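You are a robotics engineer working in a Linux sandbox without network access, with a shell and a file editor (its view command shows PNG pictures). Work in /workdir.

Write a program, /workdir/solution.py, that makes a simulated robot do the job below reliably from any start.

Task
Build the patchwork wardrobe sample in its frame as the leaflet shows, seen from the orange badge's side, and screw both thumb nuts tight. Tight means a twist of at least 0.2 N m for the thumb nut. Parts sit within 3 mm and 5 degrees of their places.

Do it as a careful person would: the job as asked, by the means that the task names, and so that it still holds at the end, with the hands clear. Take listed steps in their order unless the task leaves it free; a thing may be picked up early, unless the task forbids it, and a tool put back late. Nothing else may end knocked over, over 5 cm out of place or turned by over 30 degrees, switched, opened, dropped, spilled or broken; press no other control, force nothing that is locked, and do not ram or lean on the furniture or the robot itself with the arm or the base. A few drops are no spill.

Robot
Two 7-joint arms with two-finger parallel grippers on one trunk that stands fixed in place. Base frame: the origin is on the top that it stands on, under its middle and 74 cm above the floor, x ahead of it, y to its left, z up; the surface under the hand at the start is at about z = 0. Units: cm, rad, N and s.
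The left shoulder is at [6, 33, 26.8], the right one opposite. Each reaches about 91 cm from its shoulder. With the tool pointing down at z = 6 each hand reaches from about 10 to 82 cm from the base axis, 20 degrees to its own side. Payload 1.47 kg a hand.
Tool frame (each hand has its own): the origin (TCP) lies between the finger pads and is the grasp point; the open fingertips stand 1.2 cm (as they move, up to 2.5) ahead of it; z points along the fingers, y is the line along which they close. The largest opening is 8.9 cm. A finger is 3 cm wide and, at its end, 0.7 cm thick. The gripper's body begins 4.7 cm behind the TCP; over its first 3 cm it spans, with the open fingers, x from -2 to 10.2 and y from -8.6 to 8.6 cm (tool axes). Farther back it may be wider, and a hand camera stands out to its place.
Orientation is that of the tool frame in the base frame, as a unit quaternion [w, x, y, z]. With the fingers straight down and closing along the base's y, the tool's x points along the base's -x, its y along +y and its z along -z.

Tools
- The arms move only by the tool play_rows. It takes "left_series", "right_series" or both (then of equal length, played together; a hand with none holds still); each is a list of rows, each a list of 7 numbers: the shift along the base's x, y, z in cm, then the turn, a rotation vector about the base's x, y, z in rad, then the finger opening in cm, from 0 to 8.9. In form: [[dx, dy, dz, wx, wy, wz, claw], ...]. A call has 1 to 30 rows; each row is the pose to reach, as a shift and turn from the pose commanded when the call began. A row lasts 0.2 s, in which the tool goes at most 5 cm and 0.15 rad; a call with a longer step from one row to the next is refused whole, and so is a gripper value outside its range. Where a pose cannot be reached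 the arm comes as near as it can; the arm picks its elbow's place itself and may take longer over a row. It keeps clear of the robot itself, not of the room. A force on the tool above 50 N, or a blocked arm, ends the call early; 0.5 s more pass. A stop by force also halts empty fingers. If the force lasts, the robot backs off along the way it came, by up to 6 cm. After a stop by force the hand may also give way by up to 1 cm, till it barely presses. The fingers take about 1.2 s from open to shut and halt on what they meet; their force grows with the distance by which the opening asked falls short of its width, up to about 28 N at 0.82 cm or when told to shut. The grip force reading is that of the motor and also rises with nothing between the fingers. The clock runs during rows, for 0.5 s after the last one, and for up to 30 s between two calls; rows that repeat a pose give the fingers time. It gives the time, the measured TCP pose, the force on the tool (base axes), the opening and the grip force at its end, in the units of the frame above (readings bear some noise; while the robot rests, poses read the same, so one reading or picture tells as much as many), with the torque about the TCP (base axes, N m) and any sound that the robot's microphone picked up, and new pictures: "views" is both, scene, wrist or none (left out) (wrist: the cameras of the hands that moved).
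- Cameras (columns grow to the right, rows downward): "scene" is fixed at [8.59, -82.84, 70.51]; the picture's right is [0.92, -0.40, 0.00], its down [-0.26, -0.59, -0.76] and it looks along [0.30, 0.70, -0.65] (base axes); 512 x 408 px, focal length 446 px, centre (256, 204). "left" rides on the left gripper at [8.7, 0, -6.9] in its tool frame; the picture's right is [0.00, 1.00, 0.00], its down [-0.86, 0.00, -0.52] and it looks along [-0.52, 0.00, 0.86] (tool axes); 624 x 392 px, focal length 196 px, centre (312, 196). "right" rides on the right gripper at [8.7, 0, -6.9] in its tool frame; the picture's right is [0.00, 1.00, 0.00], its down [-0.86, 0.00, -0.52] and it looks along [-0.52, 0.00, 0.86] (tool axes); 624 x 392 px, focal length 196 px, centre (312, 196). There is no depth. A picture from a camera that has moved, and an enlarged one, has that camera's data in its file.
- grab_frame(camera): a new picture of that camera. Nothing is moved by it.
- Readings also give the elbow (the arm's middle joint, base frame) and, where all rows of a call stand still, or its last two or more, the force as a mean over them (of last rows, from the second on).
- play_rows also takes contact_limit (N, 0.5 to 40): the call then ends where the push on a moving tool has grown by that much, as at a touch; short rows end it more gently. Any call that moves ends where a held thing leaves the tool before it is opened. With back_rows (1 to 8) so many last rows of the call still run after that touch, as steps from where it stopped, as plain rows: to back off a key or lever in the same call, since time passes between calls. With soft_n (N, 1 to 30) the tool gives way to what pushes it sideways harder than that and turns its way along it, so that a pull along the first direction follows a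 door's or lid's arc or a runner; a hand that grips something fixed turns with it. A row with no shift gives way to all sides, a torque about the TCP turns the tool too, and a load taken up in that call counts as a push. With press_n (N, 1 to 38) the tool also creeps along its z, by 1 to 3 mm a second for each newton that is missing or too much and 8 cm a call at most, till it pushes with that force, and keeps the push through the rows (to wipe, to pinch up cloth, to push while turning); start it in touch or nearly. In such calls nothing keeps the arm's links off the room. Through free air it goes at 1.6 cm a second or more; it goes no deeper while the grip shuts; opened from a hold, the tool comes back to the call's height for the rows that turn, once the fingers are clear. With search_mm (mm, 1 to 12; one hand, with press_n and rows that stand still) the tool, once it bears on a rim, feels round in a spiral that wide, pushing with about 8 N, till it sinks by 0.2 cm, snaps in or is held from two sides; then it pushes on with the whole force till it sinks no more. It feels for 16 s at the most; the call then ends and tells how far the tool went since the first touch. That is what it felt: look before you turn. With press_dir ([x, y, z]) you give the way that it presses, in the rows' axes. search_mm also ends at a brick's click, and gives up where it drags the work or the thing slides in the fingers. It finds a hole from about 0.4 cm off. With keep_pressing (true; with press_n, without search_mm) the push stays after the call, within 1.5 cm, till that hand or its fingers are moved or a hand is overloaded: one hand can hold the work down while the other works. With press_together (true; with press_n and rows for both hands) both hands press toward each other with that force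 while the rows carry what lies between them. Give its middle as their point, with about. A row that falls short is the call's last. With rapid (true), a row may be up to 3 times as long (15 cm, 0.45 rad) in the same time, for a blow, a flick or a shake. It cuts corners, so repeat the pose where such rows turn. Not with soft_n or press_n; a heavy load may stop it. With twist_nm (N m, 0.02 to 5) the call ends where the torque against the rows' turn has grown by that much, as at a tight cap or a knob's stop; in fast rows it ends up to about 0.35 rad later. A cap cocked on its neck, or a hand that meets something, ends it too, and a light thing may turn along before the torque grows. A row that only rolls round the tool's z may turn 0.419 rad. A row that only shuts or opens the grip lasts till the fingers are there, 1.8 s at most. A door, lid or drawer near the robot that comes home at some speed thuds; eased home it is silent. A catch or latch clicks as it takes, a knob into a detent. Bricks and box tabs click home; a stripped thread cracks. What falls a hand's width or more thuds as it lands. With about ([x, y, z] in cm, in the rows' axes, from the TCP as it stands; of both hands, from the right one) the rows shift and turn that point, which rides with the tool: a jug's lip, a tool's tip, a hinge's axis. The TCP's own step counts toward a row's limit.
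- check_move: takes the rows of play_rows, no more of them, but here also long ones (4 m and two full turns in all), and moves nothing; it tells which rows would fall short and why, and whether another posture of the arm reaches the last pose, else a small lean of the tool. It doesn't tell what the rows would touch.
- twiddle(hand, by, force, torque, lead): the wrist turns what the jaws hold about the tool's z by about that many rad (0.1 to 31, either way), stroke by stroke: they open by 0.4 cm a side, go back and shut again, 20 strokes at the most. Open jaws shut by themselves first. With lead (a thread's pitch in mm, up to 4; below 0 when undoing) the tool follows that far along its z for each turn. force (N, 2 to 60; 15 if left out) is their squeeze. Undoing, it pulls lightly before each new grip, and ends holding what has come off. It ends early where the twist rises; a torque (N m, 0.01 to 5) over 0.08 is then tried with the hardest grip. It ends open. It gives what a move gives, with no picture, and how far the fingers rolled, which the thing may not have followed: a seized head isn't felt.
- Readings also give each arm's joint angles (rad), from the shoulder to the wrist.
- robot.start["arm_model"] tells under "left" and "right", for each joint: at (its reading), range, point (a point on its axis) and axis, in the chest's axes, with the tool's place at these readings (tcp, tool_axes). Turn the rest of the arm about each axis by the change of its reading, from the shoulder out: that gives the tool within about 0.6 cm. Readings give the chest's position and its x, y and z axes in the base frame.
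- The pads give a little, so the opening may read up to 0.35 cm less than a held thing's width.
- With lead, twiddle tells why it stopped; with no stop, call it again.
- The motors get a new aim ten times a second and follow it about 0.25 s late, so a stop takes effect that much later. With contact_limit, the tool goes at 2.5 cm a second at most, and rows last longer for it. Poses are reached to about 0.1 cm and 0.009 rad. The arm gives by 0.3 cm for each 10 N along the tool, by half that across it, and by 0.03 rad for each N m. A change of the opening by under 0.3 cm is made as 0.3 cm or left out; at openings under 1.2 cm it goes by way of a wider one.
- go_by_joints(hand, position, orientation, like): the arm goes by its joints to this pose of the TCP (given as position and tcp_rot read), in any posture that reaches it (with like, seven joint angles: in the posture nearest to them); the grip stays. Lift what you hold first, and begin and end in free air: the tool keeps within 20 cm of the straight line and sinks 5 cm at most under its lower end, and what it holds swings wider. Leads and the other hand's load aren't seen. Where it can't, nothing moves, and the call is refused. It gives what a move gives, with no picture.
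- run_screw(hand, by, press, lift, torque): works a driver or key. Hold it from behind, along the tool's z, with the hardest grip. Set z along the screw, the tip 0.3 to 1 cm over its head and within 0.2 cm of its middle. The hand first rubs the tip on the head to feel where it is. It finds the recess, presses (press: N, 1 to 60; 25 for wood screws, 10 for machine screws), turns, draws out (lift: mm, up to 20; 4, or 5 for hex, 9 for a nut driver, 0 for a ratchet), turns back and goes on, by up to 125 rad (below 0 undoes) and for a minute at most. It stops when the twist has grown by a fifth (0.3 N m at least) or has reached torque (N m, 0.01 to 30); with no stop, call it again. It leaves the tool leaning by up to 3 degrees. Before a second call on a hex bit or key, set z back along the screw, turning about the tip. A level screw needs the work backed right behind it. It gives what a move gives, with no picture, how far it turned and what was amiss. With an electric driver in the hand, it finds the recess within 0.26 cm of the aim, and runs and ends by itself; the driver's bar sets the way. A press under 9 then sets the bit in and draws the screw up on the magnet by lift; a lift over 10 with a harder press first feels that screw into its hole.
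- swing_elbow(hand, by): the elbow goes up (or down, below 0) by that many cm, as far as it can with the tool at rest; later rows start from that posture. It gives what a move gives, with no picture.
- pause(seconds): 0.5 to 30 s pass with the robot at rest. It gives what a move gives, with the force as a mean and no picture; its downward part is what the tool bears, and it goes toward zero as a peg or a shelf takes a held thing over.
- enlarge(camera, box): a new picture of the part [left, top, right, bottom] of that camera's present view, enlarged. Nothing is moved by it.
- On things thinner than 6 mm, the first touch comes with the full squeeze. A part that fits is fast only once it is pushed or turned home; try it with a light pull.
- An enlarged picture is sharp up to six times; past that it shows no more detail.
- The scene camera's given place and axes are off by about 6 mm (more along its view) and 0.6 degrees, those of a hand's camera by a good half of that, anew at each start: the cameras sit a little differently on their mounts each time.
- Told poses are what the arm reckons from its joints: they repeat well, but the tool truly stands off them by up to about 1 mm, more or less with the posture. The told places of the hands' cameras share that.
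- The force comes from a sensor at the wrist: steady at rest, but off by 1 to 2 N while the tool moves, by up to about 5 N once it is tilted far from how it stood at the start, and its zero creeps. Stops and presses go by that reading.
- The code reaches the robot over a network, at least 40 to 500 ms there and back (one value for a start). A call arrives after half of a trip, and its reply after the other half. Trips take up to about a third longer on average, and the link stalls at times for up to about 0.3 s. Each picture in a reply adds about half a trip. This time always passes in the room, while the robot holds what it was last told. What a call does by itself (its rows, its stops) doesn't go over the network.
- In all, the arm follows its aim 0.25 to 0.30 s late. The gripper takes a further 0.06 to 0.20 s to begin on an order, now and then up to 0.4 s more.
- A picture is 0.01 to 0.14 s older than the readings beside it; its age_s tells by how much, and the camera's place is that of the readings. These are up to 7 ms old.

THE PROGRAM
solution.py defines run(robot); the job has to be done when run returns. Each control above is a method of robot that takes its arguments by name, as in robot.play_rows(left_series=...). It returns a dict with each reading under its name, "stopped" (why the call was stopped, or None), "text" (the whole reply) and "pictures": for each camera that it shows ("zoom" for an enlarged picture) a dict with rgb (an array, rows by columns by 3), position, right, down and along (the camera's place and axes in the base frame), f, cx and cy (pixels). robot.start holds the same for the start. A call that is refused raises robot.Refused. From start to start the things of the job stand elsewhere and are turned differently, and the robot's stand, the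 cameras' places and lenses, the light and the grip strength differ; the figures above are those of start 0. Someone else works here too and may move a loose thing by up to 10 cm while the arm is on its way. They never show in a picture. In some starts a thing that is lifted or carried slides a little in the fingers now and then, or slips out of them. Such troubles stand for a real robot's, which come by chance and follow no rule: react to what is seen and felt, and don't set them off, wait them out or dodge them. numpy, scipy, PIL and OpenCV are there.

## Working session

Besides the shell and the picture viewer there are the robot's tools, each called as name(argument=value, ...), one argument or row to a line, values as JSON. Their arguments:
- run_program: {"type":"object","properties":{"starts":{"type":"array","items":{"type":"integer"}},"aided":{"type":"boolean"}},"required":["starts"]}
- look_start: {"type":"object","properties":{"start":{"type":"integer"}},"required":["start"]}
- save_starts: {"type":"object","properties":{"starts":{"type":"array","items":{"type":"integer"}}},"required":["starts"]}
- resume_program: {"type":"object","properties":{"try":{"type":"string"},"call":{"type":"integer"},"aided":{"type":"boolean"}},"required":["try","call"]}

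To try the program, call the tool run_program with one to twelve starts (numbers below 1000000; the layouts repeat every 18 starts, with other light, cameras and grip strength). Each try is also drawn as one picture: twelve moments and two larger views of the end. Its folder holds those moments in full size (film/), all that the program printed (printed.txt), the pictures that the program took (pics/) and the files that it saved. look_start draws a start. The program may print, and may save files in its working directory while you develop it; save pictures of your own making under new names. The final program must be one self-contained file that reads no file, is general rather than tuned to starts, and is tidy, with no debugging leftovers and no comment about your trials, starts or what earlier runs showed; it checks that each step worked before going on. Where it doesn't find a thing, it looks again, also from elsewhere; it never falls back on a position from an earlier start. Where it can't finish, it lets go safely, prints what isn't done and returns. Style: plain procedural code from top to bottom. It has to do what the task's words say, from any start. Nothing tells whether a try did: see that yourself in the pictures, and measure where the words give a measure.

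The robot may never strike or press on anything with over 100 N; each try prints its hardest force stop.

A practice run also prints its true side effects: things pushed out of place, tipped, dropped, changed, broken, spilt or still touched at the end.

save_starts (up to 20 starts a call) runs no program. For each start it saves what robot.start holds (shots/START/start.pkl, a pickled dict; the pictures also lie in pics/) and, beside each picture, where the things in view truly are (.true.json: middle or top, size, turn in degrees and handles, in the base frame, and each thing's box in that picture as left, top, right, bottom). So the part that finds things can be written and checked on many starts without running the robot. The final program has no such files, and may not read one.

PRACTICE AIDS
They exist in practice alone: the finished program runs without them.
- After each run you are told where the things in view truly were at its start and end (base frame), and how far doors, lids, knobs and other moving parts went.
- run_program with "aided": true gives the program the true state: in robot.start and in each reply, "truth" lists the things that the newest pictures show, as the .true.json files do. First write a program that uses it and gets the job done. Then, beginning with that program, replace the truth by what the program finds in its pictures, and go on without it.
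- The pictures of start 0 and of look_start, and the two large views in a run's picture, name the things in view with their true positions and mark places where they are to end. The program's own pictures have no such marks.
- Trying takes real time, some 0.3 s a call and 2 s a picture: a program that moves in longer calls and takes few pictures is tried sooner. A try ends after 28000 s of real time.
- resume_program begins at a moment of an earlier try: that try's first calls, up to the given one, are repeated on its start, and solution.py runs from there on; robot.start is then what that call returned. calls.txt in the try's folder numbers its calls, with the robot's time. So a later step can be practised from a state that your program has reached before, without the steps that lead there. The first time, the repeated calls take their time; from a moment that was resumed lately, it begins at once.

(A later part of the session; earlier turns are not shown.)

```bash
cd /workdir && cat src/d_edges.py src/e_shapes.py src/f_survey.py
```

```text
# ---------------------------------------------------------------- fitting outlines to pictures

FINE = [(0.25, 0.1), (0, 0.09)]    # the last rounds of a fit


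def strokes(corners, step):
    """An open line through the corners, cut into short strokes (n, 2, 3)."""
    pieces = []
    for a, b in zip(corners, corners[1:]):
        points = np.linspace(a, b, int(np.ceil(np.linalg.norm(np.subtract(b, a)) / step)) + 1)
        pieces.append(np.stack([points[:-1], points[1:]], 1))
    return np.concatenate(pieces)


def oblong(x0, x1, y0, y1, z, step):
    """Strokes round a level face, anticlockwise from above; reversed, they go round a hole."""
    x0, x1, y0, y1 = *sorted((x0, x1)), *sorted((y0, y1))
    return strokes([[x0, y0, z], [x1, y0, z], [x1, y1, z], [x0, y1, z], [x0, y0, z]], step)


def ring(x, y, z, radius):
    """Twelve strokes that touch a level circle, anticlockwise from above."""
    corners = [[x, y, z] + radius / np.cos(np.pi / 12) * heading(a) for a in np.linspace(0, 2 * np.pi, 13)]
    return strokes(corners, np.pi * radius)


def placed(shape, position, angle):
    return shape @ turn(angle * UP).T + position


def sample(image, pixels):
    flat = (pixels.reshape(len(pixels), -1, 2) - 0.5).astype(np.float32)
    values = cv2.remap(image, flat[..., 0], flat[..., 1], cv2.INTER_LINEAR, borderMode=cv2.BORDER_REPLICATE)
    return values.reshape(*pixels.shape[:-1], -1)


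def in_view(picture, pixels, margin=3):
    return ((pixels > margin) & (pixels < np.array(picture["rgb"].shape[1::-1]) - margin)).all(-1)


def find_edges(picture, ends, search, reach, bright):
    """The edge point near each stroke (in pixels), after the common shift that suits them all.

    With bright, only edges count that are brighter on the stroke's inner side.
    """
    middle, along = ends.mean(1), ends[:, 1] - ends[:, 0]
    normal = along[:, ::-1] * [1, -1] / np.maximum(np.linalg.norm(along, axis=1, keepdims=True), 1e-6)
    half = int(2 * (1.42 * search + reach)) + 3
    offsets = np.arange(-half - 1, half + 2) / 2
    grid = (middle[:, None, None] + offsets[:, None, None] * normal[:, None, None]
            + np.linspace(-0.35, 0.35, 5)[:, None] * along[:, None, None])
    profile = sample(cv2.GaussianBlur(picture["rgb"].astype(np.float32), (0, 0), 0.7), grid).mean(2)
    slope, offsets = profile[:, 2:] - profile[:, :-2], offsets[1:-1]
    strength = np.maximum(1.7 * slope[..., 0], 0) if bright else np.linalg.norm(slope, axis=2)
    peak = (strength == ndimage.maximum_filter1d(strength, 3)) & (strength > 4)
    peak[:, [0, -1]] = False
    worth = peak * strength / (strength + 12)
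    expected = np.zeros(len(ends))
    if search:
        steps = np.linspace(-search, search, 2 * int(min(1.5 * search / reach + 3, 20)) + 1)
        shifts = np.stack(np.meshgrid(steps, steps), -1).reshape(-1, 2)
        spread = ndimage.gaussian_filter1d(worth, reach)
        score = np.take_along_axis(spread, np.rint(2 * normal @ shifts.T).astype(int) + half, 1).sum(0)
        expected = normal @ shifts[np.argmax(score * (1 - 0.05 * (shifts ** 2).sum(1) / search ** 2))]
    worth *= np.maximum(1 - ((offsets - expected[:, None]) / (reach + 0.3)) ** 2, 0)
    hit = np.flatnonzero(worth.max(1) > 0)
    k = worth[hit].argmax(1)
    before, top, after = (strength[hit, k + i] for i in (-1, 0, 1))
    offset = offsets[k] + 0.25 * (before - after) / (before - 2 * top + after - 1e-6)
    return hit, middle[hit] + offset[:, None] * normal[hit], normal[hit]


def fit_outline(pictures, outline, guess, spread, rounds, bright=False, mount=None):
    """Finds the figures for which outline(figures, picture) lies on the pictures' edges.

    Each round gives how far (cm) to search and how far a single edge may be off. Gives the
    figures and the share of the strokes in view that lie on an edge.
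    """
    def pixels(figures, picture, chosen=slice(None)):
        return project(picture, outline(figures, picture)[chosen], mount and mount(figures, picture))

    def misses(figures):
        return np.concatenate([((pixels(figures, picture, chosen).mean(1) - point) * normal).sum(1) / noise
                               for picture, chosen, point, normal, noise in found] + [[]])

    def costs(figures):
        miss = misses(figures)
        return np.r_[np.sign(miss) * np.sqrt(np.log1p(miss ** 2)), (figures - guess) / spread]

    figures = guess = np.array(guess, float)
    for search, reach in rounds:
        found, total = [], 0
        for picture in pictures:
            ends = pixels(figures, picture)
            shown = np.flatnonzero(in_view(picture, ends).all(1))
            if len(shown) > 3:
                distance = np.linalg.norm(outline(figures, picture)[shown].mean(1) - picture["position"], axis=1)
                scale = picture["f"] / np.median(distance)
                hit, point, normal = find_edges(picture, ends[shown], search * scale, max(reach * scale, 1.2), bright)
                found.append((picture, shown[hit], point, normal, np.hypot(0.3, 0.3 * (search + reach) * scale)))
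                total += len(shown)
        figures = least_squares(costs, figures, x_scale=spread, max_nfev=25, ftol=1e-5).x
    return figures, (np.abs(misses(figures)) < 2).sum() / max(total, 1)


def frame_base():
    """The badge, the bottom rail and its two sockets."""
    sockets = [oblong(-0.52, 0.52, y - 0.79, y + 0.79, SILL, 0.6)[:, ::-1] for y in (-BAY_PITCH / 2, BAY_PITCH / 2)]
    rail = [strokes([[1.2 * s, -16 * s, SILL], [1.2 * s, 16 * s, SILL]], 1.5) for s in (-1, 1)]
    return np.concatenate([oblong(-4, -2, -7, 7, 1.7, 1.0), *rail, *sockets])


def upright_top(web, flanges):
    """The top of a stile or post, whose web and flanges span these ranges of y."""
    lips = [oblong(0.75 * s, 0.93 * s, *flanges, 0, 0.4) for s in (-1, 1)]
    return np.concatenate([oblong(-0.56, 0.56, *web, 0, 0.4), *lips])


def post_top(side):
    return upright_top((-0.4 * side, 0.8 * side), (-side, 0.8 * side)) + [0, 1.5 * BAY_PITCH * side, POST_TOP]


def part_top(kind):
    """What a camera at its x end sees of a part from above."""
    length, width, height = SIZE[kind]
    if kind == "stile":
        return upright_top((-0.4, 0.4), (-1, 1))
    if kind == "nut":
        return np.concatenate([ring(0, 0, 0, 0.52), ring(0, 0, 0, 0.32)[:, ::-1]])
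    x, y = np.array([length, width]) / 2 - BEVEL * (kind in BARS)
    sides = [strokes([[-x, s * y, 0], [x, s * y, 0]], 1.0) for s in (-1, 1)]
    ends = [strokes([[s * x, -0.8 * y, 0], [s * x, 0.8 * y, 0]], 0.12) for s in (-1, 1)]
    if kind == "rail":
        return np.concatenate(sides + [ring(s * BAY_PITCH / 2, 0, 0, 0.435) for s in (-1, 1)])
    return np.concatenate([*sides, *ends, ends[1] + [BEVEL, 0, BEVEL - height]])


def part_in_hand(kind):
    """What the hand's camera sees of a part that it holds."""
    length, width, height = SIZE[kind]
    if kind == "stile":
        half = np.concatenate([strokes([[0.95, 1, 0], [0.95, 1, -16.4]], 1.2),
                               strokes([[0.95, 0.8, -16.4], [0.95, 0.98, -16.4]], 0.06),
                               strokes([[0.5, 0, -18.5], [0.5, 0.6, -18.5]], 0.15),
                               strokes([[0.5, 0.75, -17.9], [0.5, 0.75, -18.3]], 0.2),
                               strokes([[0, 0.3, 0.1], [0, 0.3, 0.8]], 0.25),
                               *(strokes([[x, 0.4, 0], [x, 0.95, 0]], 0.2) for x in (0.95, 0.75, -0.75, -0.95))])
        return np.concatenate([half, half * [1, -1, 1]])
    if kind in PANELS:
        x, y = length / 2 - BEVEL, width / 2 - BEVEL / 2
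        corners = [strokes([[x, s * y, 0], [x, s * y, -height]], 1.0) for s in (-1, 1)]
        return np.concatenate([part_top(kind), *corners])
    return part_top(kind)


def box_edges(middle, size, eye):
    """Strokes along those edges of a box that show from the eye."""
    lines, half = [], np.array(size) / 2
    for axis in np.eye(3):
        u, v = np.roll(axis, 1), np.roll(axis, 2)
        for one, other in ((u, v), (u, -v), (-u, v), (-u, -v)):
            point = middle + (one + other) * (half - BEVEL / 2)
            if max((eye - point) @ one, (eye - point) @ other) > 0:
                lines.append(strokes([point - axis * half, point + axis * half], min(1.0, axis @ half / 2)))
    return np.concatenate(lines)


def part_seen_from(kind, eye):
    """What shows of a part from any side; the eye is given in the part's axes."""
    length, width, height = SIZE[kind]
    if kind == "stile":
        groove = [strokes([[x, np.sign(eye[1]), 0], [x, np.sign(eye[1]), -16.4]], 1.0) for x in (-0.75, 0.75)]
        return np.concatenate([box_edges(-8.2 * UP, (length, width, 16.4), eye), *groove * int(abs(eye[1]) > 4),
                               box_edges(-17.5 * UP, (1.0, 1.5, 2.2), eye), box_edges(0.5 * UP, (0.5, 0.5, 1.0), eye)])
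    if kind == "nut":
        rims = [ring(0, 0, z, 1.25) for z in (0, -1.15)]
        rims = [rim[(eye[:2] @ rim[:, 0, :2].T > 0) | shown] for rim, shown in zip(rims, (eye[2] > 0, eye[2] < -1.15))]
        level, hub = (0, 0.52) if eye[2] > 0 else (-height, 0.8)
        return np.concatenate(rims + [ring(0, 0, level, hub), ring(0, 0, level, 0.32)] * int(abs(eye[2]) > 5))
    return box_edges(-height / 2 * UP, SIZE[kind], eye)


def corners_of(kind, pose, margin=0.0):
    return posed(cube(-SIZE[kind][2] / 2 * UP, np.add(SIZE[kind], 2 * margin)), pose)


def with_axes(kind, pose, axes):
    """A part's pose with other axes, but the same middle."""
    return pose[0] + SIZE[kind][2] / 2 * (axes - pose[1])[:, 2], axes


# ---------------------------------------------------------------- finding things

CELL = 0.25
# Top faces against the table's colour, as logarithms: red - green, green - blue, green; and how far these vary.
COLOURS = {"white": ([0.12, 0.11, 0.53], [0.08, 0.08, 0.2]), "dark": ([0.12, 0.12, -0.12], [0.08, 0.08, 0.2]),
           "red": ([0.39, 0.16, 0.17], [0.08, 0.08, 0.25]), "brown": ([0.36, 0.42, -0.05], [0.08, 0.1, 0.25]),
           "brass": ([0.28, 0.62, 0.3], [0.15, 0.2, 0.35]), "metal": ([0.1, 0.1, 0.5], [0.1, 0.1, 0.3]),
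           "black": ([0.14, 0.2, -0.6], [0.12, 0.2, 0.4]), "stand": ([0.13, 0.12, -1.3], [0.08, 0.08, 0.4])}


def look_round(shift):
    """Enlarged pictures of the whole table, from nine places over each hand's half."""
    pictures = []
    for hand in HANDS:
        park(OTHER[hand])
        relax(hand)
        for radius, azimuth in ((30, 1.6), (30, 0.8), (30, 0), (30, -0.7), (28, -1.3),
                                (52, -0.55), (51, -0.1), (52, 0.35), (52, 0.9)):
            azimuth = SIDE[hand] * (azimuth + shift)
            travel(hand, (around(hand, radius, azimuth, 38.0), pointing_down(azimuth)))
            for box in ([0, 0, 352, 221], [272, 0, 624, 221]):
                pictures.append(keep_picture(hand, robot.enlarge(camera=hand, box=box)["pictures"]["zoom"]))
    return pictures


def find_badge(pictures):
    """The middle of the orange badge, or None."""
    found = []
    for picture in pictures:
        red, green, blue = np.moveaxis(picture["rgb"].astype(float), 2, 0)
        orange = ((red > 1.5 * green) & (red > 1.8 * blue) & (red > 110)).astype(np.uint8)
        orange = cv2.morphologyEx(orange, cv2.MORPH_CLOSE, np.ones((7, 7), np.uint8))
        for contour in cv2.findContours(orange, cv2.RETR_EXTERNAL, cv2.CHAIN_APPROX_NONE)[0]:
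            if len(contour) > 40:
                points = np.float32([on_plane(picture, pixel + 0.5, 1.7)[:2] for pixel in contour[::2, 0]])
                middle, sides, _ = cv2.minAreaRect(points)
                found.append((abs(max(sides) - 14) + 3 * abs(min(sides) - 2), *middle, direction_of(points)))
    return min(found)[1:] if found and min(found)[0] < 3.0 else None


def direction_of(points):
    """The direction square to a row of points that leads away from the robot."""
    x, y = np.linalg.svd(points - points.mean(0), full_matrices=False)[2][1]
    return np.arctan(y / x)


def viewpoint(hand, target, bearing, height):
    """A pose in reach from which the camera, about that high and towards the bearing, looks at the target."""
    axes = pointing_down(bearing)
    sight = axes @ [-np.sin(0.36), 0, np.cos(0.36)]
    position = target + sight * (height - target[2]) / sight[2] - axes @ CAMERA
    radius, azimuth = polar(hand, position)
    position = around(hand, np.clip(radius, 27, farthest(position[2]) - 6), azimuth, position[2])
    for _ in range(3):
        ray = target - position - axes @ CAMERA
        axes = turn(shortest_turn(sight, ray / np.linalg.norm(ray))) @ pointing_down(bearing)
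    return position, axes


def calibrate(hand, badge, pictures):
    """Finds how the hand's camera sits on its mount, and the frame's place as this arm reckons it."""
    def outline(figures, picture):
        return placed(picture.get("shape", base), [*figures[6:8], 0], figures[8])

    def mount(figures, picture):
        return figures[:6]

    base, yaw = frame_base(), badge[2]
    middle = np.r_[badge[:2], 0] + 3 * heading(yaw)
    park(OTHER[hand])
    relax(hand)
    bases, posts = [], []
    for roll in (-2.1, -0.7, 0.7, 2.1):
        travel(hand, viewpoint(hand, middle + 2 * UP, polar(hand, middle)[1] + roll, 41.0))
        bases += zoom_pictures(hand, placed(cube([-1, 0, 3], [9, 18, 3]), middle, yaw), 4.0)
        for side in (-1, 1):
            box = placed(cube([0, 1.5 * BAY_PITCH * side, POST_TOP], [3, 3, 1]), middle, yaw)
            posts += [dict(picture, shape=post_top(side)) for picture in zoom_pictures(hand, box)]
    spread = np.array([0.4, 0.4, 0.8, 0.008, 0.008, 0.008, 2, 2, 0.1])
    figures, _ = fit_outline(bases, outline, np.r_[np.zeros(6), middle[:2], yaw], spread,
                             [(2.0, 0.4), (1.0, 0.25), (0.4, 0.15)], True, mount)
    figures, _ = fit_outline(bases + posts + [p for p in pictures if p["hand"] == hand], outline, figures, spread,
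                             [(1.0, 0.2), (0.5, 0.12), (0.1, 0.1), (0, 0.1)], True, mount)
    share = fit_outline(bases, outline, figures, spread / 100, [(0, 0.15)], True, mount)[1]
    print("CAL", hand, figures.round(3), round(share, 2))  # DEV
    if share > 0.6:
        state["mount"][hand], state["frame"][hand] = figures[:6], (np.r_[figures[6:8], 0], figures[8])
    check(hand in state["frame"], "the frame was not seen clearly")


def view_of(picture, points):
    """Where points fall in a picture, and how well it shows each."""
    pixels = project(picture, points)
    ray = points - picture["position"]
    distance = np.linalg.norm(ray, axis=-1)
    above_fingers = ray @ picture["told"][:, 1] < 0.13 * ray @ picture["told"][:, 2]
    weight = np.clip(-ray[..., 2] / distance, 0, 1) ** 2 * np.minimum(50 / distance, 1.3) ** 2
    return pixels, (weight * (in_view(picture, pixels) & above_fingers)).astype(np.float32)


def seen_from_above(picture, points):
    """The picture's colours (as logarithms) at a grid of points, and how well it shows each."""
    pixels, weight = view_of(picture, points)
    return np.log(sample(picture["rgb"].astype(np.float32), pixels) + 10), weight


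def edge_field(pictures, grid):
    """How well the pictures agree on edges in the grid's plane, as doubled directions in complex numbers."""
    total, weights = np.zeros(grid.shape[:2], np.complex64), np.full(grid.shape[:2], 0.6)
    for picture in pictures:
        rows, columns = np.nonzero(seen_from_above(picture, grid[::8, ::8])[1] > 0.05)
        if len(rows):
            part = np.s_[8 * rows.min():8 * rows.max() + 8, 8 * columns.min():8 * columns.max() + 8]
            colours, weight = seen_from_above(picture, grid[part])
            doubled = ((cv2.Scharr(colours, -1, 0, 1) + 1j * cv2.Scharr(colours, -1, 1, 0)) ** 2).sum(2)
            total[part] += weight * doubled / (cv2.dilate(np.abs(doubled), np.ones((3, 3))) + 3.0)
            weights[part] += weight
    return total / weights


def face_pattern(length, width):
    """Strokes with weights: where a top face has edges, and where it has none."""
    x, y = length / 2, width / 2
    if length == width < 3:
        pieces = [(ring(0, 0, 0, x - 0.03), 1.0), (ring(0, 0, 0, x + 0.8), -0.3)]
    elif length == width:
        pieces = [(oblong(-x, x, -y, y, 0, CELL), 1.0)]
    else:
        pieces = [(strokes([[-x, 0, 0], [x, 0, 0]], CELL), -0.35)]
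        for s in (-1, 1):
            pieces += [(strokes([[-x, s * y, 0], [x, s * y, 0]], CELL), 0.35),
                       (strokes([[s * x, -0.7 * y, 0], [s * x, 0.7 * y, 0]], 0.2), 0.15)]
            pieces += [(strokes([[t * (x + 0.5), s * y, 0], [t * (x + 2), s * y, 0]], CELL), -0.08) for t in (-1, 1)]
    return np.concatenate([p for p, _ in pieces]), np.concatenate([np.full(len(p), w / len(p)) for p, w in pieces])


def best_matches(field, grid, length, width, bonus):
    """The likeliest places (score, position, angle) of a top face in the edge field."""
    shape, weights = face_pattern(length, width)
    spectrum = fft.fft2(field.astype(np.complex64))
    best, best_angle = np.full(field.shape, -9.0), np.zeros(field.shape)
    for angle in np.arange(0, np.pi if length > width else np.pi / 2, 0.5 / length):
        ends = placed(shape, 0, angle)[..., :2]
        corner, rest = np.divmod(ends.mean(1) / CELL, 1)
        along = ends[:, 1] - ends[:, 0]
        wanted = -weights * np.exp(2j * np.arctan2(along[:, 1], along[:, 0]))
        kernel = np.zeros(field.shape, np.complex64)
        for step in ([0, 0], [0, 1], [1, 0], [1, 1]):
            np.add.at(kernel, tuple((corner + step).astype(int).T), wanted * np.abs(1 - rest - step).prod(1))
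        score = fft.ifft2(spectrum * np.conj(fft.fft2(kernel))).real
        best_angle[score > best] = angle
        best = np.maximum(best, score)
    best += bonus
    peaks = zip(*np.nonzero(best == ndimage.maximum_filter(best, 9)))
    return [(best[at], grid[at].astype(float), best_angle[at]) for at in sorted(peaks, key=lambda at: -best[at])[:25]]


def face_colour(pictures, points, table):
    values = []
    for picture in pictures:
        colours, weight = seen_from_above(picture, points[None])
        values += list(colours[weight > 0.15] - table[picture["hand"]])
    red, green, blue = np.percentile(values, 25, axis=0) if values else (9, 0, 9)
    return np.array([red - green, green - blue, green])


def looks_bare(colours):
    """Whether colours, taken against the table's, are those of the table."""
    return (colours @ [-1, 0, 1] > -0.17) & (np.abs(colours[..., 1] + 0.05) < 0.45)


def bare_table(pictures, grid):
    """The share of the views that show bare table at each point of the grid, and the table's colour in each camera."""
    views = [(picture["hand"], *seen_from_above(picture, grid)) for picture in pictures]
    table = {}
    for hand in HANDS:
        colours = np.concatenate([c[w > 0.1] for h, c, w in views if h == hand])
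        blueness = colours[:, 2] - colours[:, 0]
        table[hand] = np.median(colours[blueness > np.percentile(blueness, 30)], axis=0)
    bare = sum(w * looks_bare(c - table[h]) for h, c, w in views)
    return bare / (0.02 + sum(w for _, _, w in views)), table


def dark_squares(pictures, grid, table):
    """How much each point of the grid looks like the middle of a stile's dark stand."""
    views = [(table[picture["hand"]], *seen_from_above(picture, grid)) for picture in pictures]
    dark = sum(w * (c[..., 1] < usual[1] - 0.8) for usual, c, w in views) / (0.02 + sum(w for _, _, w in views))
    return ndimage.uniform_filter(dark, int(5 / CELL) + 1) - ndimage.uniform_filter(dark, int(11 / CELL) + 1)


def find_easel(bare, grid):
    """Boxes that step up the leaflet's easel, whose front edge is sought on the table behind the frame."""
    corners = cv2.convexHull(cv2.findNonZero(np.uint8(ndimage.binary_opening(bare > 0.6, np.ones((9, 9))))))
    covered = (1 - bare) * cv2.fillConvexPoly(np.zeros_like(bare), corners, 1)
    found = []
    for yaw in np.arange(-0.5, 0.5, 0.04):
        x, y, _ = np.moveaxis((grid[:101, :101] - grid[50, 50]) @ turn(yaw * UP), 2, 0)
        inside = (abs(x - 4) < 4) & (abs(y) < 21)
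        rim = (abs(x - 2.5) < 5.5) & (abs(y) < 24) & ~inside
        score = cv2.filter2D(covered, -1, inside / inside.sum() - rim / rim.sum(), borderType=cv2.BORDER_CONSTANT)
        score *= grid[..., 0] > state["frame"]["right"][0][0] + 5
        found.append((score.max(), yaw, *grid.reshape(-1, 3)[score.argmax()]))
    _, yaw, *front = max(found)
    return [(front + 9.5 * heading(yaw) + EASEL_TOP * (rise + 1 / 6) * UP, yaw, 9.5 * (1 - rise), 21.0)
            for rise in np.arange(6) / 6]


def apart(one, other):
    """Whether two faces lie far enough from each other to be those of two things."""
    lines = [placed(np.linspace([-0.5, 0, 0], [0.5, 0, 0], 20) * (thing["face"][0] - thing["face"][1]),
                    thing["position"], thing["angle"])[:, :2] for thing in (one, other)]
    return np.linalg.norm(lines[0][:, None] - lines[1], axis=2).min() > 0.4 * (1 + one["face"][1] + other["face"][1])


def resting_ways(kind):
    """How a part may be met: (length and width of the face that shows, its height, how it rests)."""
    length, width, height = SIZE[kind]
    if kind == "stile":
        return [((6.0, 6.0), STAND_FLOOR, "stand")]
    return [((length, width), height, "table")] + [((length, width), height + RACK_FLOOR, "rack")] * (kind in PANELS)


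def could_be_there(position):
    """Whether a further part may be at this place: not in the frame, the easel, the robot or what is known already."""
    taken = [frame_box(4.5, 20.0)] + state["easel"][:1] + [(p, 0.0, 4.0, 4.0) for p, _ in state["empty stands"]]
    taken += [box_round(part["kind"], part["pose"]) for part in state["parts"]]
    return (clearance(position[None] * [1, 1, 0], taken) > 0 and np.hypot(*position[:2]) > 5.0
            and all(polar(hand, position)[0] > 6.5 for hand in HANDS))


def table_grid(cell):
    """Points that cover the table round the frame, row by row."""
    across = np.arange(-64, 64, cell) + state["frame"]["right"][0][1]
    return np.float32(np.meshgrid(np.arange(-10, 80, cell), across, [0], indexing="ij"))[..., 0].transpose(1, 2, 0)


def on_map(field, points):
    """The values of a map of the table at these points."""
    corner = [-10, state["frame"]["right"][0][1] - 64]
    return ndimage.map_coordinates(field, ((points[:, :2] - corner) / (2 * CELL)).T, output=float, order=1)


def open_table(points):
    """How far the bare table reaches round each point."""
    return on_map(state["room"], points)


def map_table(pictures):
    """Notes the table's colour and far edge, the easel, and where the table is bare; forgets parts that have gone."""
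    grid = table_grid(2 * CELL)
    state["bare"], state["table"] = bare_table(pictures, grid)
    state["easel"] = find_easel(state["bare"], grid)
    state["room"] = ndimage.distance_transform_edt(np.pad(state["bare"][1:-1, 1:-1] > 0.4, 1)) * 2 * CELL
    state["far edge"] = grid[ndimage.binary_opening(state["bare"] > 0.5, np.ones((9, 9)))][:, 0].max()
    state["free spots"] = grid[::6, ::6][state["room"][::6, ::6] > 5.0]
    for part in state["parts"]:
        corners = corners_of(part["kind"], part["pose"], -0.25)
        lowest = corners[corners[:, 2] < 0.6]
        if len(lowest) > 3 and on_map(state["bare"], np.linspace(lowest, lowest[::-1], 5).reshape(-1, 3)).mean() > 0.7:
            print("!GONE", part["kind"], part["pose"][0].round())  # DEV
            forget(part)


def find_parts(pictures, wanted):
    """Those of the wanted parts, each given as (kind, colour), that stand as they were laid out."""
    grid, bare, table = table_grid(CELL), state["bare"], state["table"]
    wide = np.float32(ndimage.binary_opening(bare < 0.25, np.ones((9, 9))))
    choices = []
    for kind in {kind for kind, _ in wanted}:
        for (length, width), height, rest in resting_ways(kind):
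            level = grid + np.float32(height * UP)
            inside = np.linspace([-0.4 * length, 0, 0], [0.4 * length, 0, 0], 9)
            if length == width:
                inside = ring(0, 0, 0, 0.3 * length)[:, 0]
            outside = oblong(-length / 2 - 1, length / 2 + 1, -width / 2 - 1.6, width / 2 + 1.6, 0, 1.0)[:, 0]
            bonus = 0.6 * dark_squares(pictures, level, table) - 0.05 if rest == "stand" else 0
            for score, position, angle in best_matches(edge_field(pictures, level), level, length, width, bonus):
                if not could_be_there(position):
                    continue
                points = placed(inside, position, angle)
                if rest == "rack":
                    doubt = 0.6 - on_map(wide, points).mean()
                else:
                    around_it = on_map(bare, placed(outside, position, angle)).mean()
                    doubt = max(0.55 - around_it, on_map(bare, points).mean() - 0.5)
                colour = face_colour(pictures, points, table)
                for name in {name for k, name in wanted if k == kind}:
                    usual, spread = COLOURS["stand" if rest == "stand" else name]
                    odd = np.linalg.norm((colour - usual) / spread) - 1
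                    choices.append(dict(kind=kind, colour=name, position=position, angle=angle, rest=rest,
                                        face=(length, width), score=score - max(doubt, 0) - 0.1 * max(odd, 0)))
                    choices[-1]["dev"] = (round(doubt, 2), colour.round(2), round(odd, 1))  # DEV
    parts, missing = [], list(wanted)
    for part in sorted(choices, key=lambda part: -part["score"]):
        name = part["kind"], part["colour"]
        if part["score"] > 0.2 and name in missing and all(apart(part, other) for other in parts):
            missing.remove(name)
            parts.append(part)
    state["choices"] = choices  # DEV
    for part in parts:
        part["pose"] = part["position"] + SIZE["stile"][2] * (part["rest"] == "stand") * UP, turn(part["angle"] * UP)
    return parts
```

```bash
cd /workdir && cat src/g_plan.py src/h_handle.py
```

```text
# ---------------------------------------------------------------- planning

FINGERTIP = 2.49    # ahead of the TCP, with the fingers nearly shut
HOVER = 9.0
GRIP_DEPTH = {"stile": 3.6, "strip": 0.95, "rail": 1.08, "nut": 1.15, **dict.fromkeys(PANELS, 1.2)}


def fingertip(gap):
    """How far the fingertips stand ahead of the TCP; they swing back as they open."""
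    return np.sqrt(5.5 ** 2 - (max(gap, 1.0) / 2 - 0.9) ** 2) - 3.0


def grip_on(kind, offset=None, lean=0.0, twist=0.0, face=np.eye(3), shallow=0.0):
    """How to take a part over one of its faces, with the tool's pose in the part's axes as it comes and once it holds.

    Bars are taken off their middle, so that the camera clears the stiles. The closing jaws undo a twist.
    """
    offset = 1.2 * (kind in BARS) if offset is None else offset
    _, width, height = np.abs(SIZE[kind] @ face)
    top = height / 2 * face[:, 2] - SIZE[kind][2] / 2 * UP, face
    depth = min(GRIP_DEPTH[kind], height - 0.2 - 1.5 * abs(np.sin(lean))) - shallow
    tip, axes = np.array([offset, 0, -depth]), turn([0, lean, 0]) @ pointing_down(0)
    return dict(width=width, opening=width + (2.2 if kind == "stile" else 1.4) + 3.3 * abs(twist) - 1.5 * shallow,
                coming=compose(top, backed((tip, turn(twist * UP) @ axes), fingertip(width))),
                holding=compose(top, backed((tip, axes), fingertip(width))), by_top=face[2, 2] > 0.9,
                depth=GRIP_DEPTH[kind], cost=2 * abs(lean) + 4 * abs(twist) + 0.1 * abs(offset) + 8 * shallow)


def in_frame(hand, point, angle=0.0):
    """A pose given in the frame's own axes, as this hand reckons it."""
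    middle, yaw = state["frame"][hand]
    return placed(np.array(point, float), middle, yaw), turn((yaw + angle) * UP)


def frame_box(half_depth, half_length, height=STUD_TOP, y=0.0):
    return in_frame("right", [0, y, height])[0], state["frame"]["right"][1], half_depth, half_length


def box_round(kind, pose):
    """The upright box round a part: (middle of its top, angle, half length, half width)."""
    spans = pose[1][:2] * SIZE[kind]
    angle = np.arctan2(*spans[::-1, np.linalg.norm(spans, axis=0).argmax()])
    corners = placed(corners_of(kind, pose), 0, -angle)
    low, high = corners.min(0), corners.max(0)
    top = placed(np.r_[(low + high)[:2] / 2, high[2] + (kind == "stile")], 0, angle)
    return top, angle, *(high - low)[:2] / 2


def filled_up_to(bay):
    return SILL + sum(SIZE[kind][2] for kind, _, where in state["done"] if kind in BARS and where == bay)


def obstacles(without=None):
    """Upright boxes for all that stands on the table."""
    stiles = [side for kind, _, side in state["done"] if kind == "stile"]
    boxes = [frame_box(4.5, 20.0, 1.6), frame_box(1.2, 19.0, 21.8 if ("rail", "metal", 0) in state["done"] else SILL)]
    boxes += [frame_box(0.5, 5.5, filled_up_to(bay), bay * BAY_PITCH) for bay in (-1, 0, 1)]
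    boxes += [frame_box(1.0, 1.0, STUD_TOP + 0.5, y * BAY_PITCH / 2) for y in (-3, 3, *stiles)]
    boxes += [(SHOULDER[hand] + 3 * UP, angle, 4.5, 2.6) for hand in HANDS for angle in np.arange(3) * np.pi / 3]
    boxes += [(11 * UP, 0.0, 4.5, 4.5), (60 * UP, 0.0, 2.5, 2.5), *state["easel"]]
    boxes += [(np.array([state["far edge"] + 11.5, 0, 90]), 0.0, 10.0, 150.0)]
    boxes += [(np.r_[position[:2], 3.5], 0.0, 3.0, 3.0) for position, _ in state["empty stands"]]
    return boxes + [box_round(part["kind"], part["pose"]) for part in state["parts"] if part is not without]


def clearance(points, boxes):
    """The least distance from points to upright boxes."""
    least = np.inf
    for top, angle, *half in boxes:
        local = (points[points[:, 2] < top[2] + 4] - top) @ turn(angle * UP)
        beyond = np.c_[np.abs(local[:, :2]) - half, local[:, 2]]
        distance = np.linalg.norm(np.maximum(beyond, 0), axis=1) + np.minimum(beyond.max(1), 0)
        least = distance.min(initial=least)
    return least


def hand_shape(opening):
    """Points on the fingers, the gripper, the camera and the wrist, in the tool's axes."""
    rises, tip = np.arange(0, 7.3, 1.2), fingertip(opening - 1.4)
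    widths = opening / 2 + np.minimum(0.7 + 0.45 * rises, 4.15)
    layers = [oblong(-1.5, 1.5, -width, width, tip - rise, 1.6) for rise, width in zip(rises, widths)]
    layers += [oblong(-x, x, -5.2, 5.2, z, 1.8) for x, z in ((2, -4.7), (2.5, -7), (3.75, -9.5), (3.75, -12))]
    layers += [oblong(2, 10.4, -2.2, 2.2, z, 1.8) for z in (-4.7, -7, -9)]
    layers += [ring(0, 0, z, 4.4) for z in np.arange(-14.5, -30, -2.5)]
    return np.concatenate(layers)[:, 0]


def part_shape(kind):
    """Points on a part's sides, in its own axes."""
    length, width, height = SIZE[kind]
    levels = np.linspace(-height, 0, int(height / 2) + 2)
    return np.concatenate([oblong(-length / 2, length / 2, -width / 2, width / 2, z, 1.5)[:, 0] for z in levels])


def arm_underside(hand, pose):
    """Points along the underside of the forearm and the wrist, with the elbow up."""
    elbow, wrist = elbow_when_up(hand, pose), wrist_centre(hand, *pose)
    line = strokes([(elbow + wrist) / 2, wrist, backed(pose, 24.7)[0]], 2.0)[:, 0]
    shell = np.concatenate([lattice([(-2, 2), (-2, 2), [-4.8]]), ring(0, 0, -2, 5.8)[:, 0]])
    return (line[:, None] + shell).reshape(-1, 3)


def room_along(hand, poses, shape, boxes):
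    """How near the arm, with this shape at its end, comes to the boxes on its way through the poses."""
    points = [np.concatenate([posed(shape, pose), arm_underside(hand, pose)]) for pose in poses]
    return clearance(np.concatenate(points), boxes)


def cost_to_reach(hand, pose, opening, boxes):
    """A price for bringing the open hand to a pose on the table; infinite where it cannot be done."""
    if pose[1][2, 2] > -0.5 or not (in_reach(hand, *pose) and in_reach(hand, *backed(pose, HOVER))):
        return np.inf
    hover, shape = backed(pose, HOVER), hand_shape(opening)
    room = room_along(hand, [pose], shape, boxes) if posed(shape, pose)[:, 2].min() > 0.05 else 0
    if room > 0.15:
        way = straight([pose, hover], 3.0) + swing(hand, way_up(hand, hover, 33.0))[::2]
        room = min(room, room_along(hand, way, shape, boxes))
    return 1 / min(room, 3.0) + strain(hand, pose) if room > 0.15 else np.inf


def strain(hand, pose):
    """A price for working very near or very far."""
    return ((np.linalg.norm(wrist_centre(hand, *pose) - SHOULDER[hand]) - 39) / 25) ** 4


def pose_of(part, turned):
    return part["pose"][0], part["pose"][1] @ turn(turned * UP)


def pick_pose(way):
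    return compose(pose_of(way["part"], way["turned"]), way["coming"])


def cost_of_failures(hand, pose):
    """A price for trying again what went wrong before."""
    same = [np.linalg.norm(pose[0] - position) < 1.5 and np.linalg.norm(pose[1] - axes) < 0.3
            for failed, (position, axes) in state["failed"] if failed == hand]
    return 0.3 * bool(same) + (0, 4, np.inf)[min(sum(same), 2)]


def ways_to_take(part, grips):
    """All ways in which a part can be picked up, the best first."""
    boxes, ways = obstacles(part), []
    for hand in HANDS:
        for turned in np.arange(0, 6.2, np.pi / 4 if part["kind"] == "nut" else np.pi):
            for grip in grips:
                way = dict(grip, hand=hand, part=part, turned=turned)
                pick = pick_pose(way)
                way["cost"] += cost_to_reach(hand, pick, grip["opening"], boxes) + cost_of_failures(hand, pick)
                ways.append(way)
    return sorted((way for way in ways if way["cost"] < np.inf), key=lambda way: way["cost"])


def seats(hand, step):
    """The poses that a step's part may take in the frame; in a side bay, the camera keeps away from the post."""
    kind, _, bay = step
    if kind == "stile":
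        return [in_frame(hand, [0, bay * BAY_PITCH / 2, STILE_TOP], angle) for angle in (0, np.pi)]
    if kind == "rail":
        return [in_frame(hand, [0, 0, POST_TOP + SIZE[kind][2]], side * np.pi / 2) for side in (-1, 1)]
    if kind == "nut":
        top = [0, 1.5 * BAY_PITCH * bay, STUD_TOP + 0.85]
        return [in_frame(hand, top, polar(hand, in_frame(hand, top)[0])[1])]
    top = [0, bay * BAY_PITCH, filled_up_to(bay) + SIZE[kind][2]]
    return [in_frame(hand, top, side * np.pi / 2) for side in (-1, 1) if side != bay]


def before_seat(way, seat):
    """The tool's poses on the last of the way to a seat: well clear of the frame, then just beside it."""
    hand, kind = way["hand"], way["part"]["kind"]
    height = STILE_TOP + 7 if kind == "stile" else STUD_TOP + SIZE[kind][2] + (3.0 if kind == "nut" else 2.0)
    position, axes = compose((np.r_[seat[0][:2], height], seat[1]), way["holding"])
    front = -heading(state["frame"][hand][1])
    axes = turn(-0.3 * np.sign(wrist_roll(hand, position, axes)) * (kind == "stile") * UP) @ axes
    turned = turn(-0.3 * np.sign(wrist_roll(hand, position, axes)) * (kind != "rail") * UP) @ axes
    for distance in (10.0, 6.5, -5.0):
        clear = position + distance * front, turned
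        if in_reach(hand, *clear) and strain(hand, clear) < 0.6:
            break
    return [clear, (position + 3.0 * front, axes)]


def carrying_height(way):
    """How high the tool goes so that the part clears the easel."""
    corners = corners_of(way["part"]["kind"], inverse(way["holding"]))
    return EASEL_TOP + 1.5 + corners[:, 2].max()


def way_to_seat(way, seat):
    poses = before_seat(way, seat)
    return route(way["hand"], backed(pick_pose(way), HOVER), poses[0], carrying_height(way)) + poses[1:]


def cost_to_carry(way, seat):
    """A price for carrying a part, taken in this way, to a seat."""
    hand, part, poses = way["hand"], way["part"], way_to_seat(way, seat)
    ends = before_seat(way, seat) + [compose(seat, way["holding"])]
    if not all(in_reach(hand, *pose) for pose in ends):
        return np.inf
    room = room_along(hand, poses, posed(part_shape(part["kind"]), inverse(way["holding"])), obstacles(part))
    twist = abs(wrist_roll(hand, *poses[0]) - wrist_roll(hand, *poses[-1]))
    return 0.5 / min(room, 1.5) + 0.03 * twist + strain(hand, poses[-1]) if room > 0.3 else np.inf


def twists_for(part):
    """How far the jaws may come askew: a bar on the open table turns with them."""
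    return (0, 0.3, -0.3) if part["rest"] == "table" and part["kind"] in BARS else (0,)


def direct_plans(step, part):
    """All ways to take a part straight to its seat."""
    plans = [dict(way, cost=way["cost"] + cost_to_carry(way, seat), step=step, seat=seat, then=set_in)
             for way in ways_to_take(part, [grip_on(step[0], twist=twist) for twist in twists_for(part)])
             for seat in seats(way["hand"], step)]
    return [plan for plan in plans if plan["cost"] < np.inf]


def free_poses(part, axes):
    """Poses with these axes, turned to any side, in which a part rests on open table; the handiest first."""
    boxes, shape = obstacles(part), part_shape(part["kind"]) @ axes.T
    middle = np.r_[shape.mean(0)[:2], shape[:, 2].min()]
    for spot in sorted(state["free spots"], key=lambda spot: max(abs(polar(hand, spot)[0] - 42) for hand in HANDS)):
        for angle in np.arange(4) * np.pi / 4:
            points = placed(shape - middle, spot, angle)
            if open_table(points).min() > 1.5 and clearance(points, boxes) > 3.5:
                yield placed(-middle, spot, angle), turn(angle * UP) @ axes


def handy_poses(part, step):
    """Free poses from which an upright part can go straight to its seat."""
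    return (pose for pose in free_poses(part, np.eye(3))
            if any(plan["cost"] < 2 for plan in direct_plans(step, dict(part, pose=pose, rest="table"))))


def places_to_put(way, poses):
    """Those of the poses, or the same turned half round, in which a part taken in this way can be set down."""
    boxes, shape = obstacles(way["part"]), posed(hand_shape(way["opening"]), way["holding"])
    for position, axes in poses:
        middle = corners_of(way["part"]["kind"], (position, axes)).mean(0) * [1, 1, 0]
        for pose in ((position, axes), (placed(position - middle, middle, np.pi), turn(np.pi * UP) @ axes)):
            pose = shifted(pose, max(0.1 - posed(shape, pose)[:, 2].min(), 0) * UP)
            tool = compose(pose, way["holding"])
            if cost_of_failures(way["hand"], tool) < 4 and cost_to_reach(way["hand"], tool, way["opening"], boxes) < 1.5:
                yield pose


def can_take(way, *further):
    """Asks the robot whether the hand gets to a part and on through further poses, with the other hand out of its way."""
    hand, pick = way["hand"], pick_pose(way)
    park(OTHER[hand])
    there = route(hand, state["aim"][hand], backed(pick, HOVER), 33.0)
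    return can_follow(hand, there + [pick]) and (not further or can_follow(hand, there + list(further)))


def parts_for(step):
    return [part for part in state["parts"] if (part["kind"], part["colour"]) == step[:2]]


def plan_direct(steps):
    """The best plan for any of these steps, or None."""
    plans = [plan for step in steps for part in parts_for(step) for plan in direct_plans(step, part)]
    for plan in sorted(plans, key=lambda plan: plan["cost"]):
        if can_take(plan, *way_to_seat(plan, plan["seat"])):
            return plan
    return None


def plan_detour(step, part):
    """A plan to move an upright part that cannot go straight to its seat to a handier spot, or None."""
    if step[0] == "stile" or part["pose"][1][2, 2] < 0.8:
        return None
    grips = [grip_on(step[0], offset, lean, twist) for offset in ((1.2, -3.5, 3.5) if step[0] in BARS else (0,))
             for lean in (0, 0.35, -0.35, 0.6, -0.6, 0.85, -0.85) for twist in twists_for(part)]
    ways = ways_to_take(part, grips)
    poses = list(islice(handy_poses(part, step), 20)) if ways else []
    for way in ways:
        if any(places_to_put(way, poses)) and can_take(way):
            return dict(way, step=step, then=put_down)
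    return None


# ---------------------------------------------------------------- picking up and putting down

def measure_part(hand, part, turned):
    """Sets a part's pose by what the hovering hand sees of it; tells whether it shows where it should."""
    def outline(figures, picture):
        return placed(shape, figures[:3], figures[3])

    kind, shape, (position, axes) = part["kind"], part_top(part["kind"]), part["pose"]
    length, width, height = SIZE[kind]
    if part["rest"] == "fallen":
        pictures = zoom_pictures(hand, corners_of(kind, part["pose"], 1.0))
        pose, share = fit_pose(pictures, kind, part["pose"], [0.3, 0.3, 0.05], 0.02)
        print("PART fallen", kind, (pose[0] - position).round(2), turn_vector(pose[1] @ axes.T).round(2), round(share, 2))  # DEV
        if share > 0.45:
            part["pose"] = pose
        return share > 0.3
    box = cube([0, 0, -height / 2 * (kind in BARS)], [min(length, 15) + 2, width + 2, height * (kind in BARS)])
    pictures = zoom_pictures(hand, posed(box, part["pose"]))
    if kind == "stile":
        guesses = [(STAND_FLOOR + height, "stand", quarter) for quarter in (0, np.pi / 2)]
    else:
        guesses = [(top, rest, 0) for _, top, rest in resting_ways(kind)]
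    angle = np.arctan2(axes[1, 0], axes[0, 0]) + turned
    fits = [(*fit_outline(pictures, outline, [*position[:2], top, angle + quarter], [1, 1, 0.05, 0.1],
                          [(0.8, 0.25), *FINE], kind == "nut"), top, rest) for top, rest, quarter in guesses]
    figures, share, top, rest = max(fits, key=lambda fit: fit[1] + 0.25 * (fit[3] == part["rest"]))
    print("PART", kind, (figures - [*position, angle]).round(2), np.round([f[1] for f in fits], 2), rest)  # DEV
    if share > 0.6:
        part.update(pose=(np.r_[figures[:2], top], turn((figures[3] - turned) * UP)), rest=rest)
    return share > 0.6


def aim_at(plan):
    """Comes down over the plan's part, measuring it on the way; tells whether the plan still fits.

    From close by, a fallen part may be hidden by what it lies against.
    """
    hand, part, before = plan["hand"], plan["part"], pick_pose(plan)
    state["claw"][hand] = plan["opening"]
    travel(hand, backed(before, HOVER))
    for gap, may_be_hidden in ((2.0, False), (1.0, part["rest"] == "fallen")):
        if not (measure_part(hand, part, plan["turned"]) or may_be_hidden):
            state["lost"] = part, before[0]
            raise Trouble(f"the {part['kind']} is not where it was seen")
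        if np.linalg.norm(turn_vector(pick_pose(plan)[1] @ before[1].T)) > 0.3:
            return False
        stopped = move(hand, *backed(pick_pose(plan), gap + plan["depth"]), contact_limit=8.0)
        check(not stopped, f"the hand met something on its way to the {part['kind']}")
    return True


def holds_part():
    held = state["held"]
    return abs(finger_gap(held["hand"]) - held["width"]) < 0.4


def check_grip():
    check(holds_part(), f"the {state['held']['part']['kind']} is not in the fingers")


def forget(part):
    state["parts"] = [other for other in state["parts"] if other is not part]


def pick_up(plan):
    """Takes the part and lifts it; notes how it should sit in the hand."""
    hand, part, kind, pick = plan["hand"], plan["part"], plan["part"]["kind"], pick_pose(plan)
    check(descend(hand, pick, 6.0)[0] < 0.3, f"the fingers met something on their way to the {kind}")
    set_claw(hand, 0.0)
    state["held"], state["lost"] = dict(plan, pose=inverse(plan["holding"])), (part, pick[0])
    print("  gap", finger_gap(hand), plan["width"])  # DEV
    check_grip()
    forget(part)
    if kind in ("strip", "stile"):
        other_width = sum(sorted(SIZE[kind])[:2]) - plan["width"]
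        if abs(finger_gap(hand) - other_width) < 0.4 * abs(plan["width"] - other_width):
            quarter = turn(np.pi / 2 * np.eye(3)[np.argmax(SIZE[kind])])
            state["parts"].append(noted(part, with_axes(kind, part["pose"], part["pose"][1] @ quarter)))
            state["lost"] = None
            let_go(HOVER)
            raise Trouble(f"the {kind} lies on another side than it seemed")
    if part["rest"] == "stand":
        state["empty stands"].append(part["pose"])
    lifted = shifted(pick, 3.5 * UP)
    stopped = play(hand, straight([state["aim"][hand], lifted], 0.9) + straight([lifted, backed(pick, HOVER)], 2.5))
    check(not stopped, f"the {kind} did not come up: {stopped}")


def descend(hand, pose, limit, beyond=0.0):
    """Feels its way down to a pose, slowly at the end; gives how far above it the tool stopped, and if by a touch."""
    near = shifted(pose, 0.5 * UP)
    poses = straight([state["aim"][hand], near], 0.5, 0.03) + straight([near, shifted(pose, -beyond * UP)], 0.13)
    stopped = play(hand, poses + poses[-1:], contact_limit=limit)
    print("  down", round(measured(hand)[0][2] - pose[0][2], 2), (measured(hand)[0] - pose[0])[:2].round(2), state["reply"][hand + "_wrist_force"], stopped and stopped[:70])  # DEV
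    return measured(hand)[0][2] - pose[0][2], bool(stopped)


def pictures_of_held(poses):
    """Enlarged pictures of the held part, with the tool in each of the poses."""
    held, pictures = state["held"], []
    hand, kind = held["hand"], held["part"]["kind"]
    length, width, height = SIZE[kind]
    boxes = [cube([0, 0, -height / 2 - 0.3], [min(length, 14) + 1, width + 1, height + 2])]
    if kind == "stile":
        boxes = [cube([0, 0, -0.8], [3, 3, 4.6]), cube([0, 0, -16], [3.5, 3, 10])]
    for pose in poses:
        stopped = move(hand, *pose) if np.linalg.norm(pose[0] - state["aim"][hand][0]) > 0.3 else None
        check(not stopped, f"the {kind} was stopped on its way: {stopped}")
        check_grip()
        pictures += [dict(picture, tool=measured(hand)) for box in boxes
                     for picture in zoom_pictures(hand, posed(box, compose(measured(hand), held["pose"])))]
    return pictures


def measure_held(poses):
    """Finds how the part sits between the fingers, where it may have slid or tipped; tells if it shows clearly."""
    def sitting(figures):
        return compose((figures[:3] + tip, turn(figures[3:])), shifted(held["pose"], -tip))

    def outline(figures, picture):
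        return posed(shape, compose(picture["tool"], sitting(figures)))

    def fit(slide, pitch, leeway):
        return fit_outline(pictures, outline, [0, 0, slide, 0, pitch, 0],
                           [0.4, 0.15, 0.06 * leeway, 0.008, 0.01 * leeway, 0.008], [(0.4, 0.25), *FINE], kind == "nut")

    held, tip = state["held"], 2.0 * UP
    kind, pictures = held["part"]["kind"], pictures_of_held(poses)
    shape = part_in_hand(kind)
    figures, share = fit(0, 0, 1)
    first = share  # DEV
    if share < 0.9:
        depth, tilt = FINGERTIP - held["pose"][0][2], 0.035 if kind == "stile" else 0.11
        fits = [fit(slide, step * tilt, 5) for slide in np.arange(depth - GRIP_DEPTH[kind], depth - 0.2, 0.45)
                for step in range(-3, 4)]
        figures, share = max([(figures, share + 0.1), *fits], key=lambda found: found[1])
    print("HELD", kind, figures.round(3), round(first, 2), round(share, 2))  # DEV
    if share > 0.7:
        held["pose"] = sitting(figures)
    return share > 0.7


def tool_for(pose):
    """The tool's pose that brings the held part to this pose."""
    return compose(pose, inverse(state["held"]["pose"]))


def carry(pose):
    """Takes the held part high over everything, until the tool is in this pose."""
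    travel(state["held"]["hand"], pose, carrying_height(state["held"]))
    check_grip()


def can_carry(*poses):
    hand = state["held"]["hand"]
    return can_follow(hand, route(hand, state["aim"][hand], poses[0], carrying_height(state["held"])) + list(poses))


def let_go(rise):
    """Opens the fingers and draws them back."""
    held, state["held"] = state["held"], None
    set_claw(held["hand"], held["opening"])
    move(held["hand"], *backed(state["aim"][held["hand"]], rise))


def lower_onto_table(poses):
    """Sets the held part down in the first of the poses that the hand gets to; gives that pose."""
    held = state["held"]
    pose = next((pose for pose in places_to_put(held, poses)
                 if can_carry(tool_for(shifted(pose, HOVER * UP)), tool_for(pose))), None)
    check(pose, f"there is no room to put the {held['part']['kind']} down")
    state["trying"] = held["hand"], tool_for(pose)
    carry(tool_for(shifted(pose, HOVER * UP)))
    if held["by_top"] and abs(held["holding"][1][0, 2]) < 0.1:
        measure_held([state["aim"][held["hand"]]])
    stopped = move(held["hand"], *tool_for(shifted(pose, 4 * UP)), contact_limit=6.0)
    check(not stopped and descend(held["hand"], tool_for(pose), 4.0, 0.3)[0] < 1.0, "the way down to the table is blocked")
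    check_grip()
    let_go(HOVER)
    return pose


def put_down(plan):
    """Stands the held part upright on a handy spot."""
    pose = lower_onto_table(chain(handy_poses(plan["part"], plan["step"]), free_poses(plan["part"], np.eye(3))))
    state["parts"].append(dict(plan["part"], pose=pose, rest="table"))
    state["lost"] = None
```

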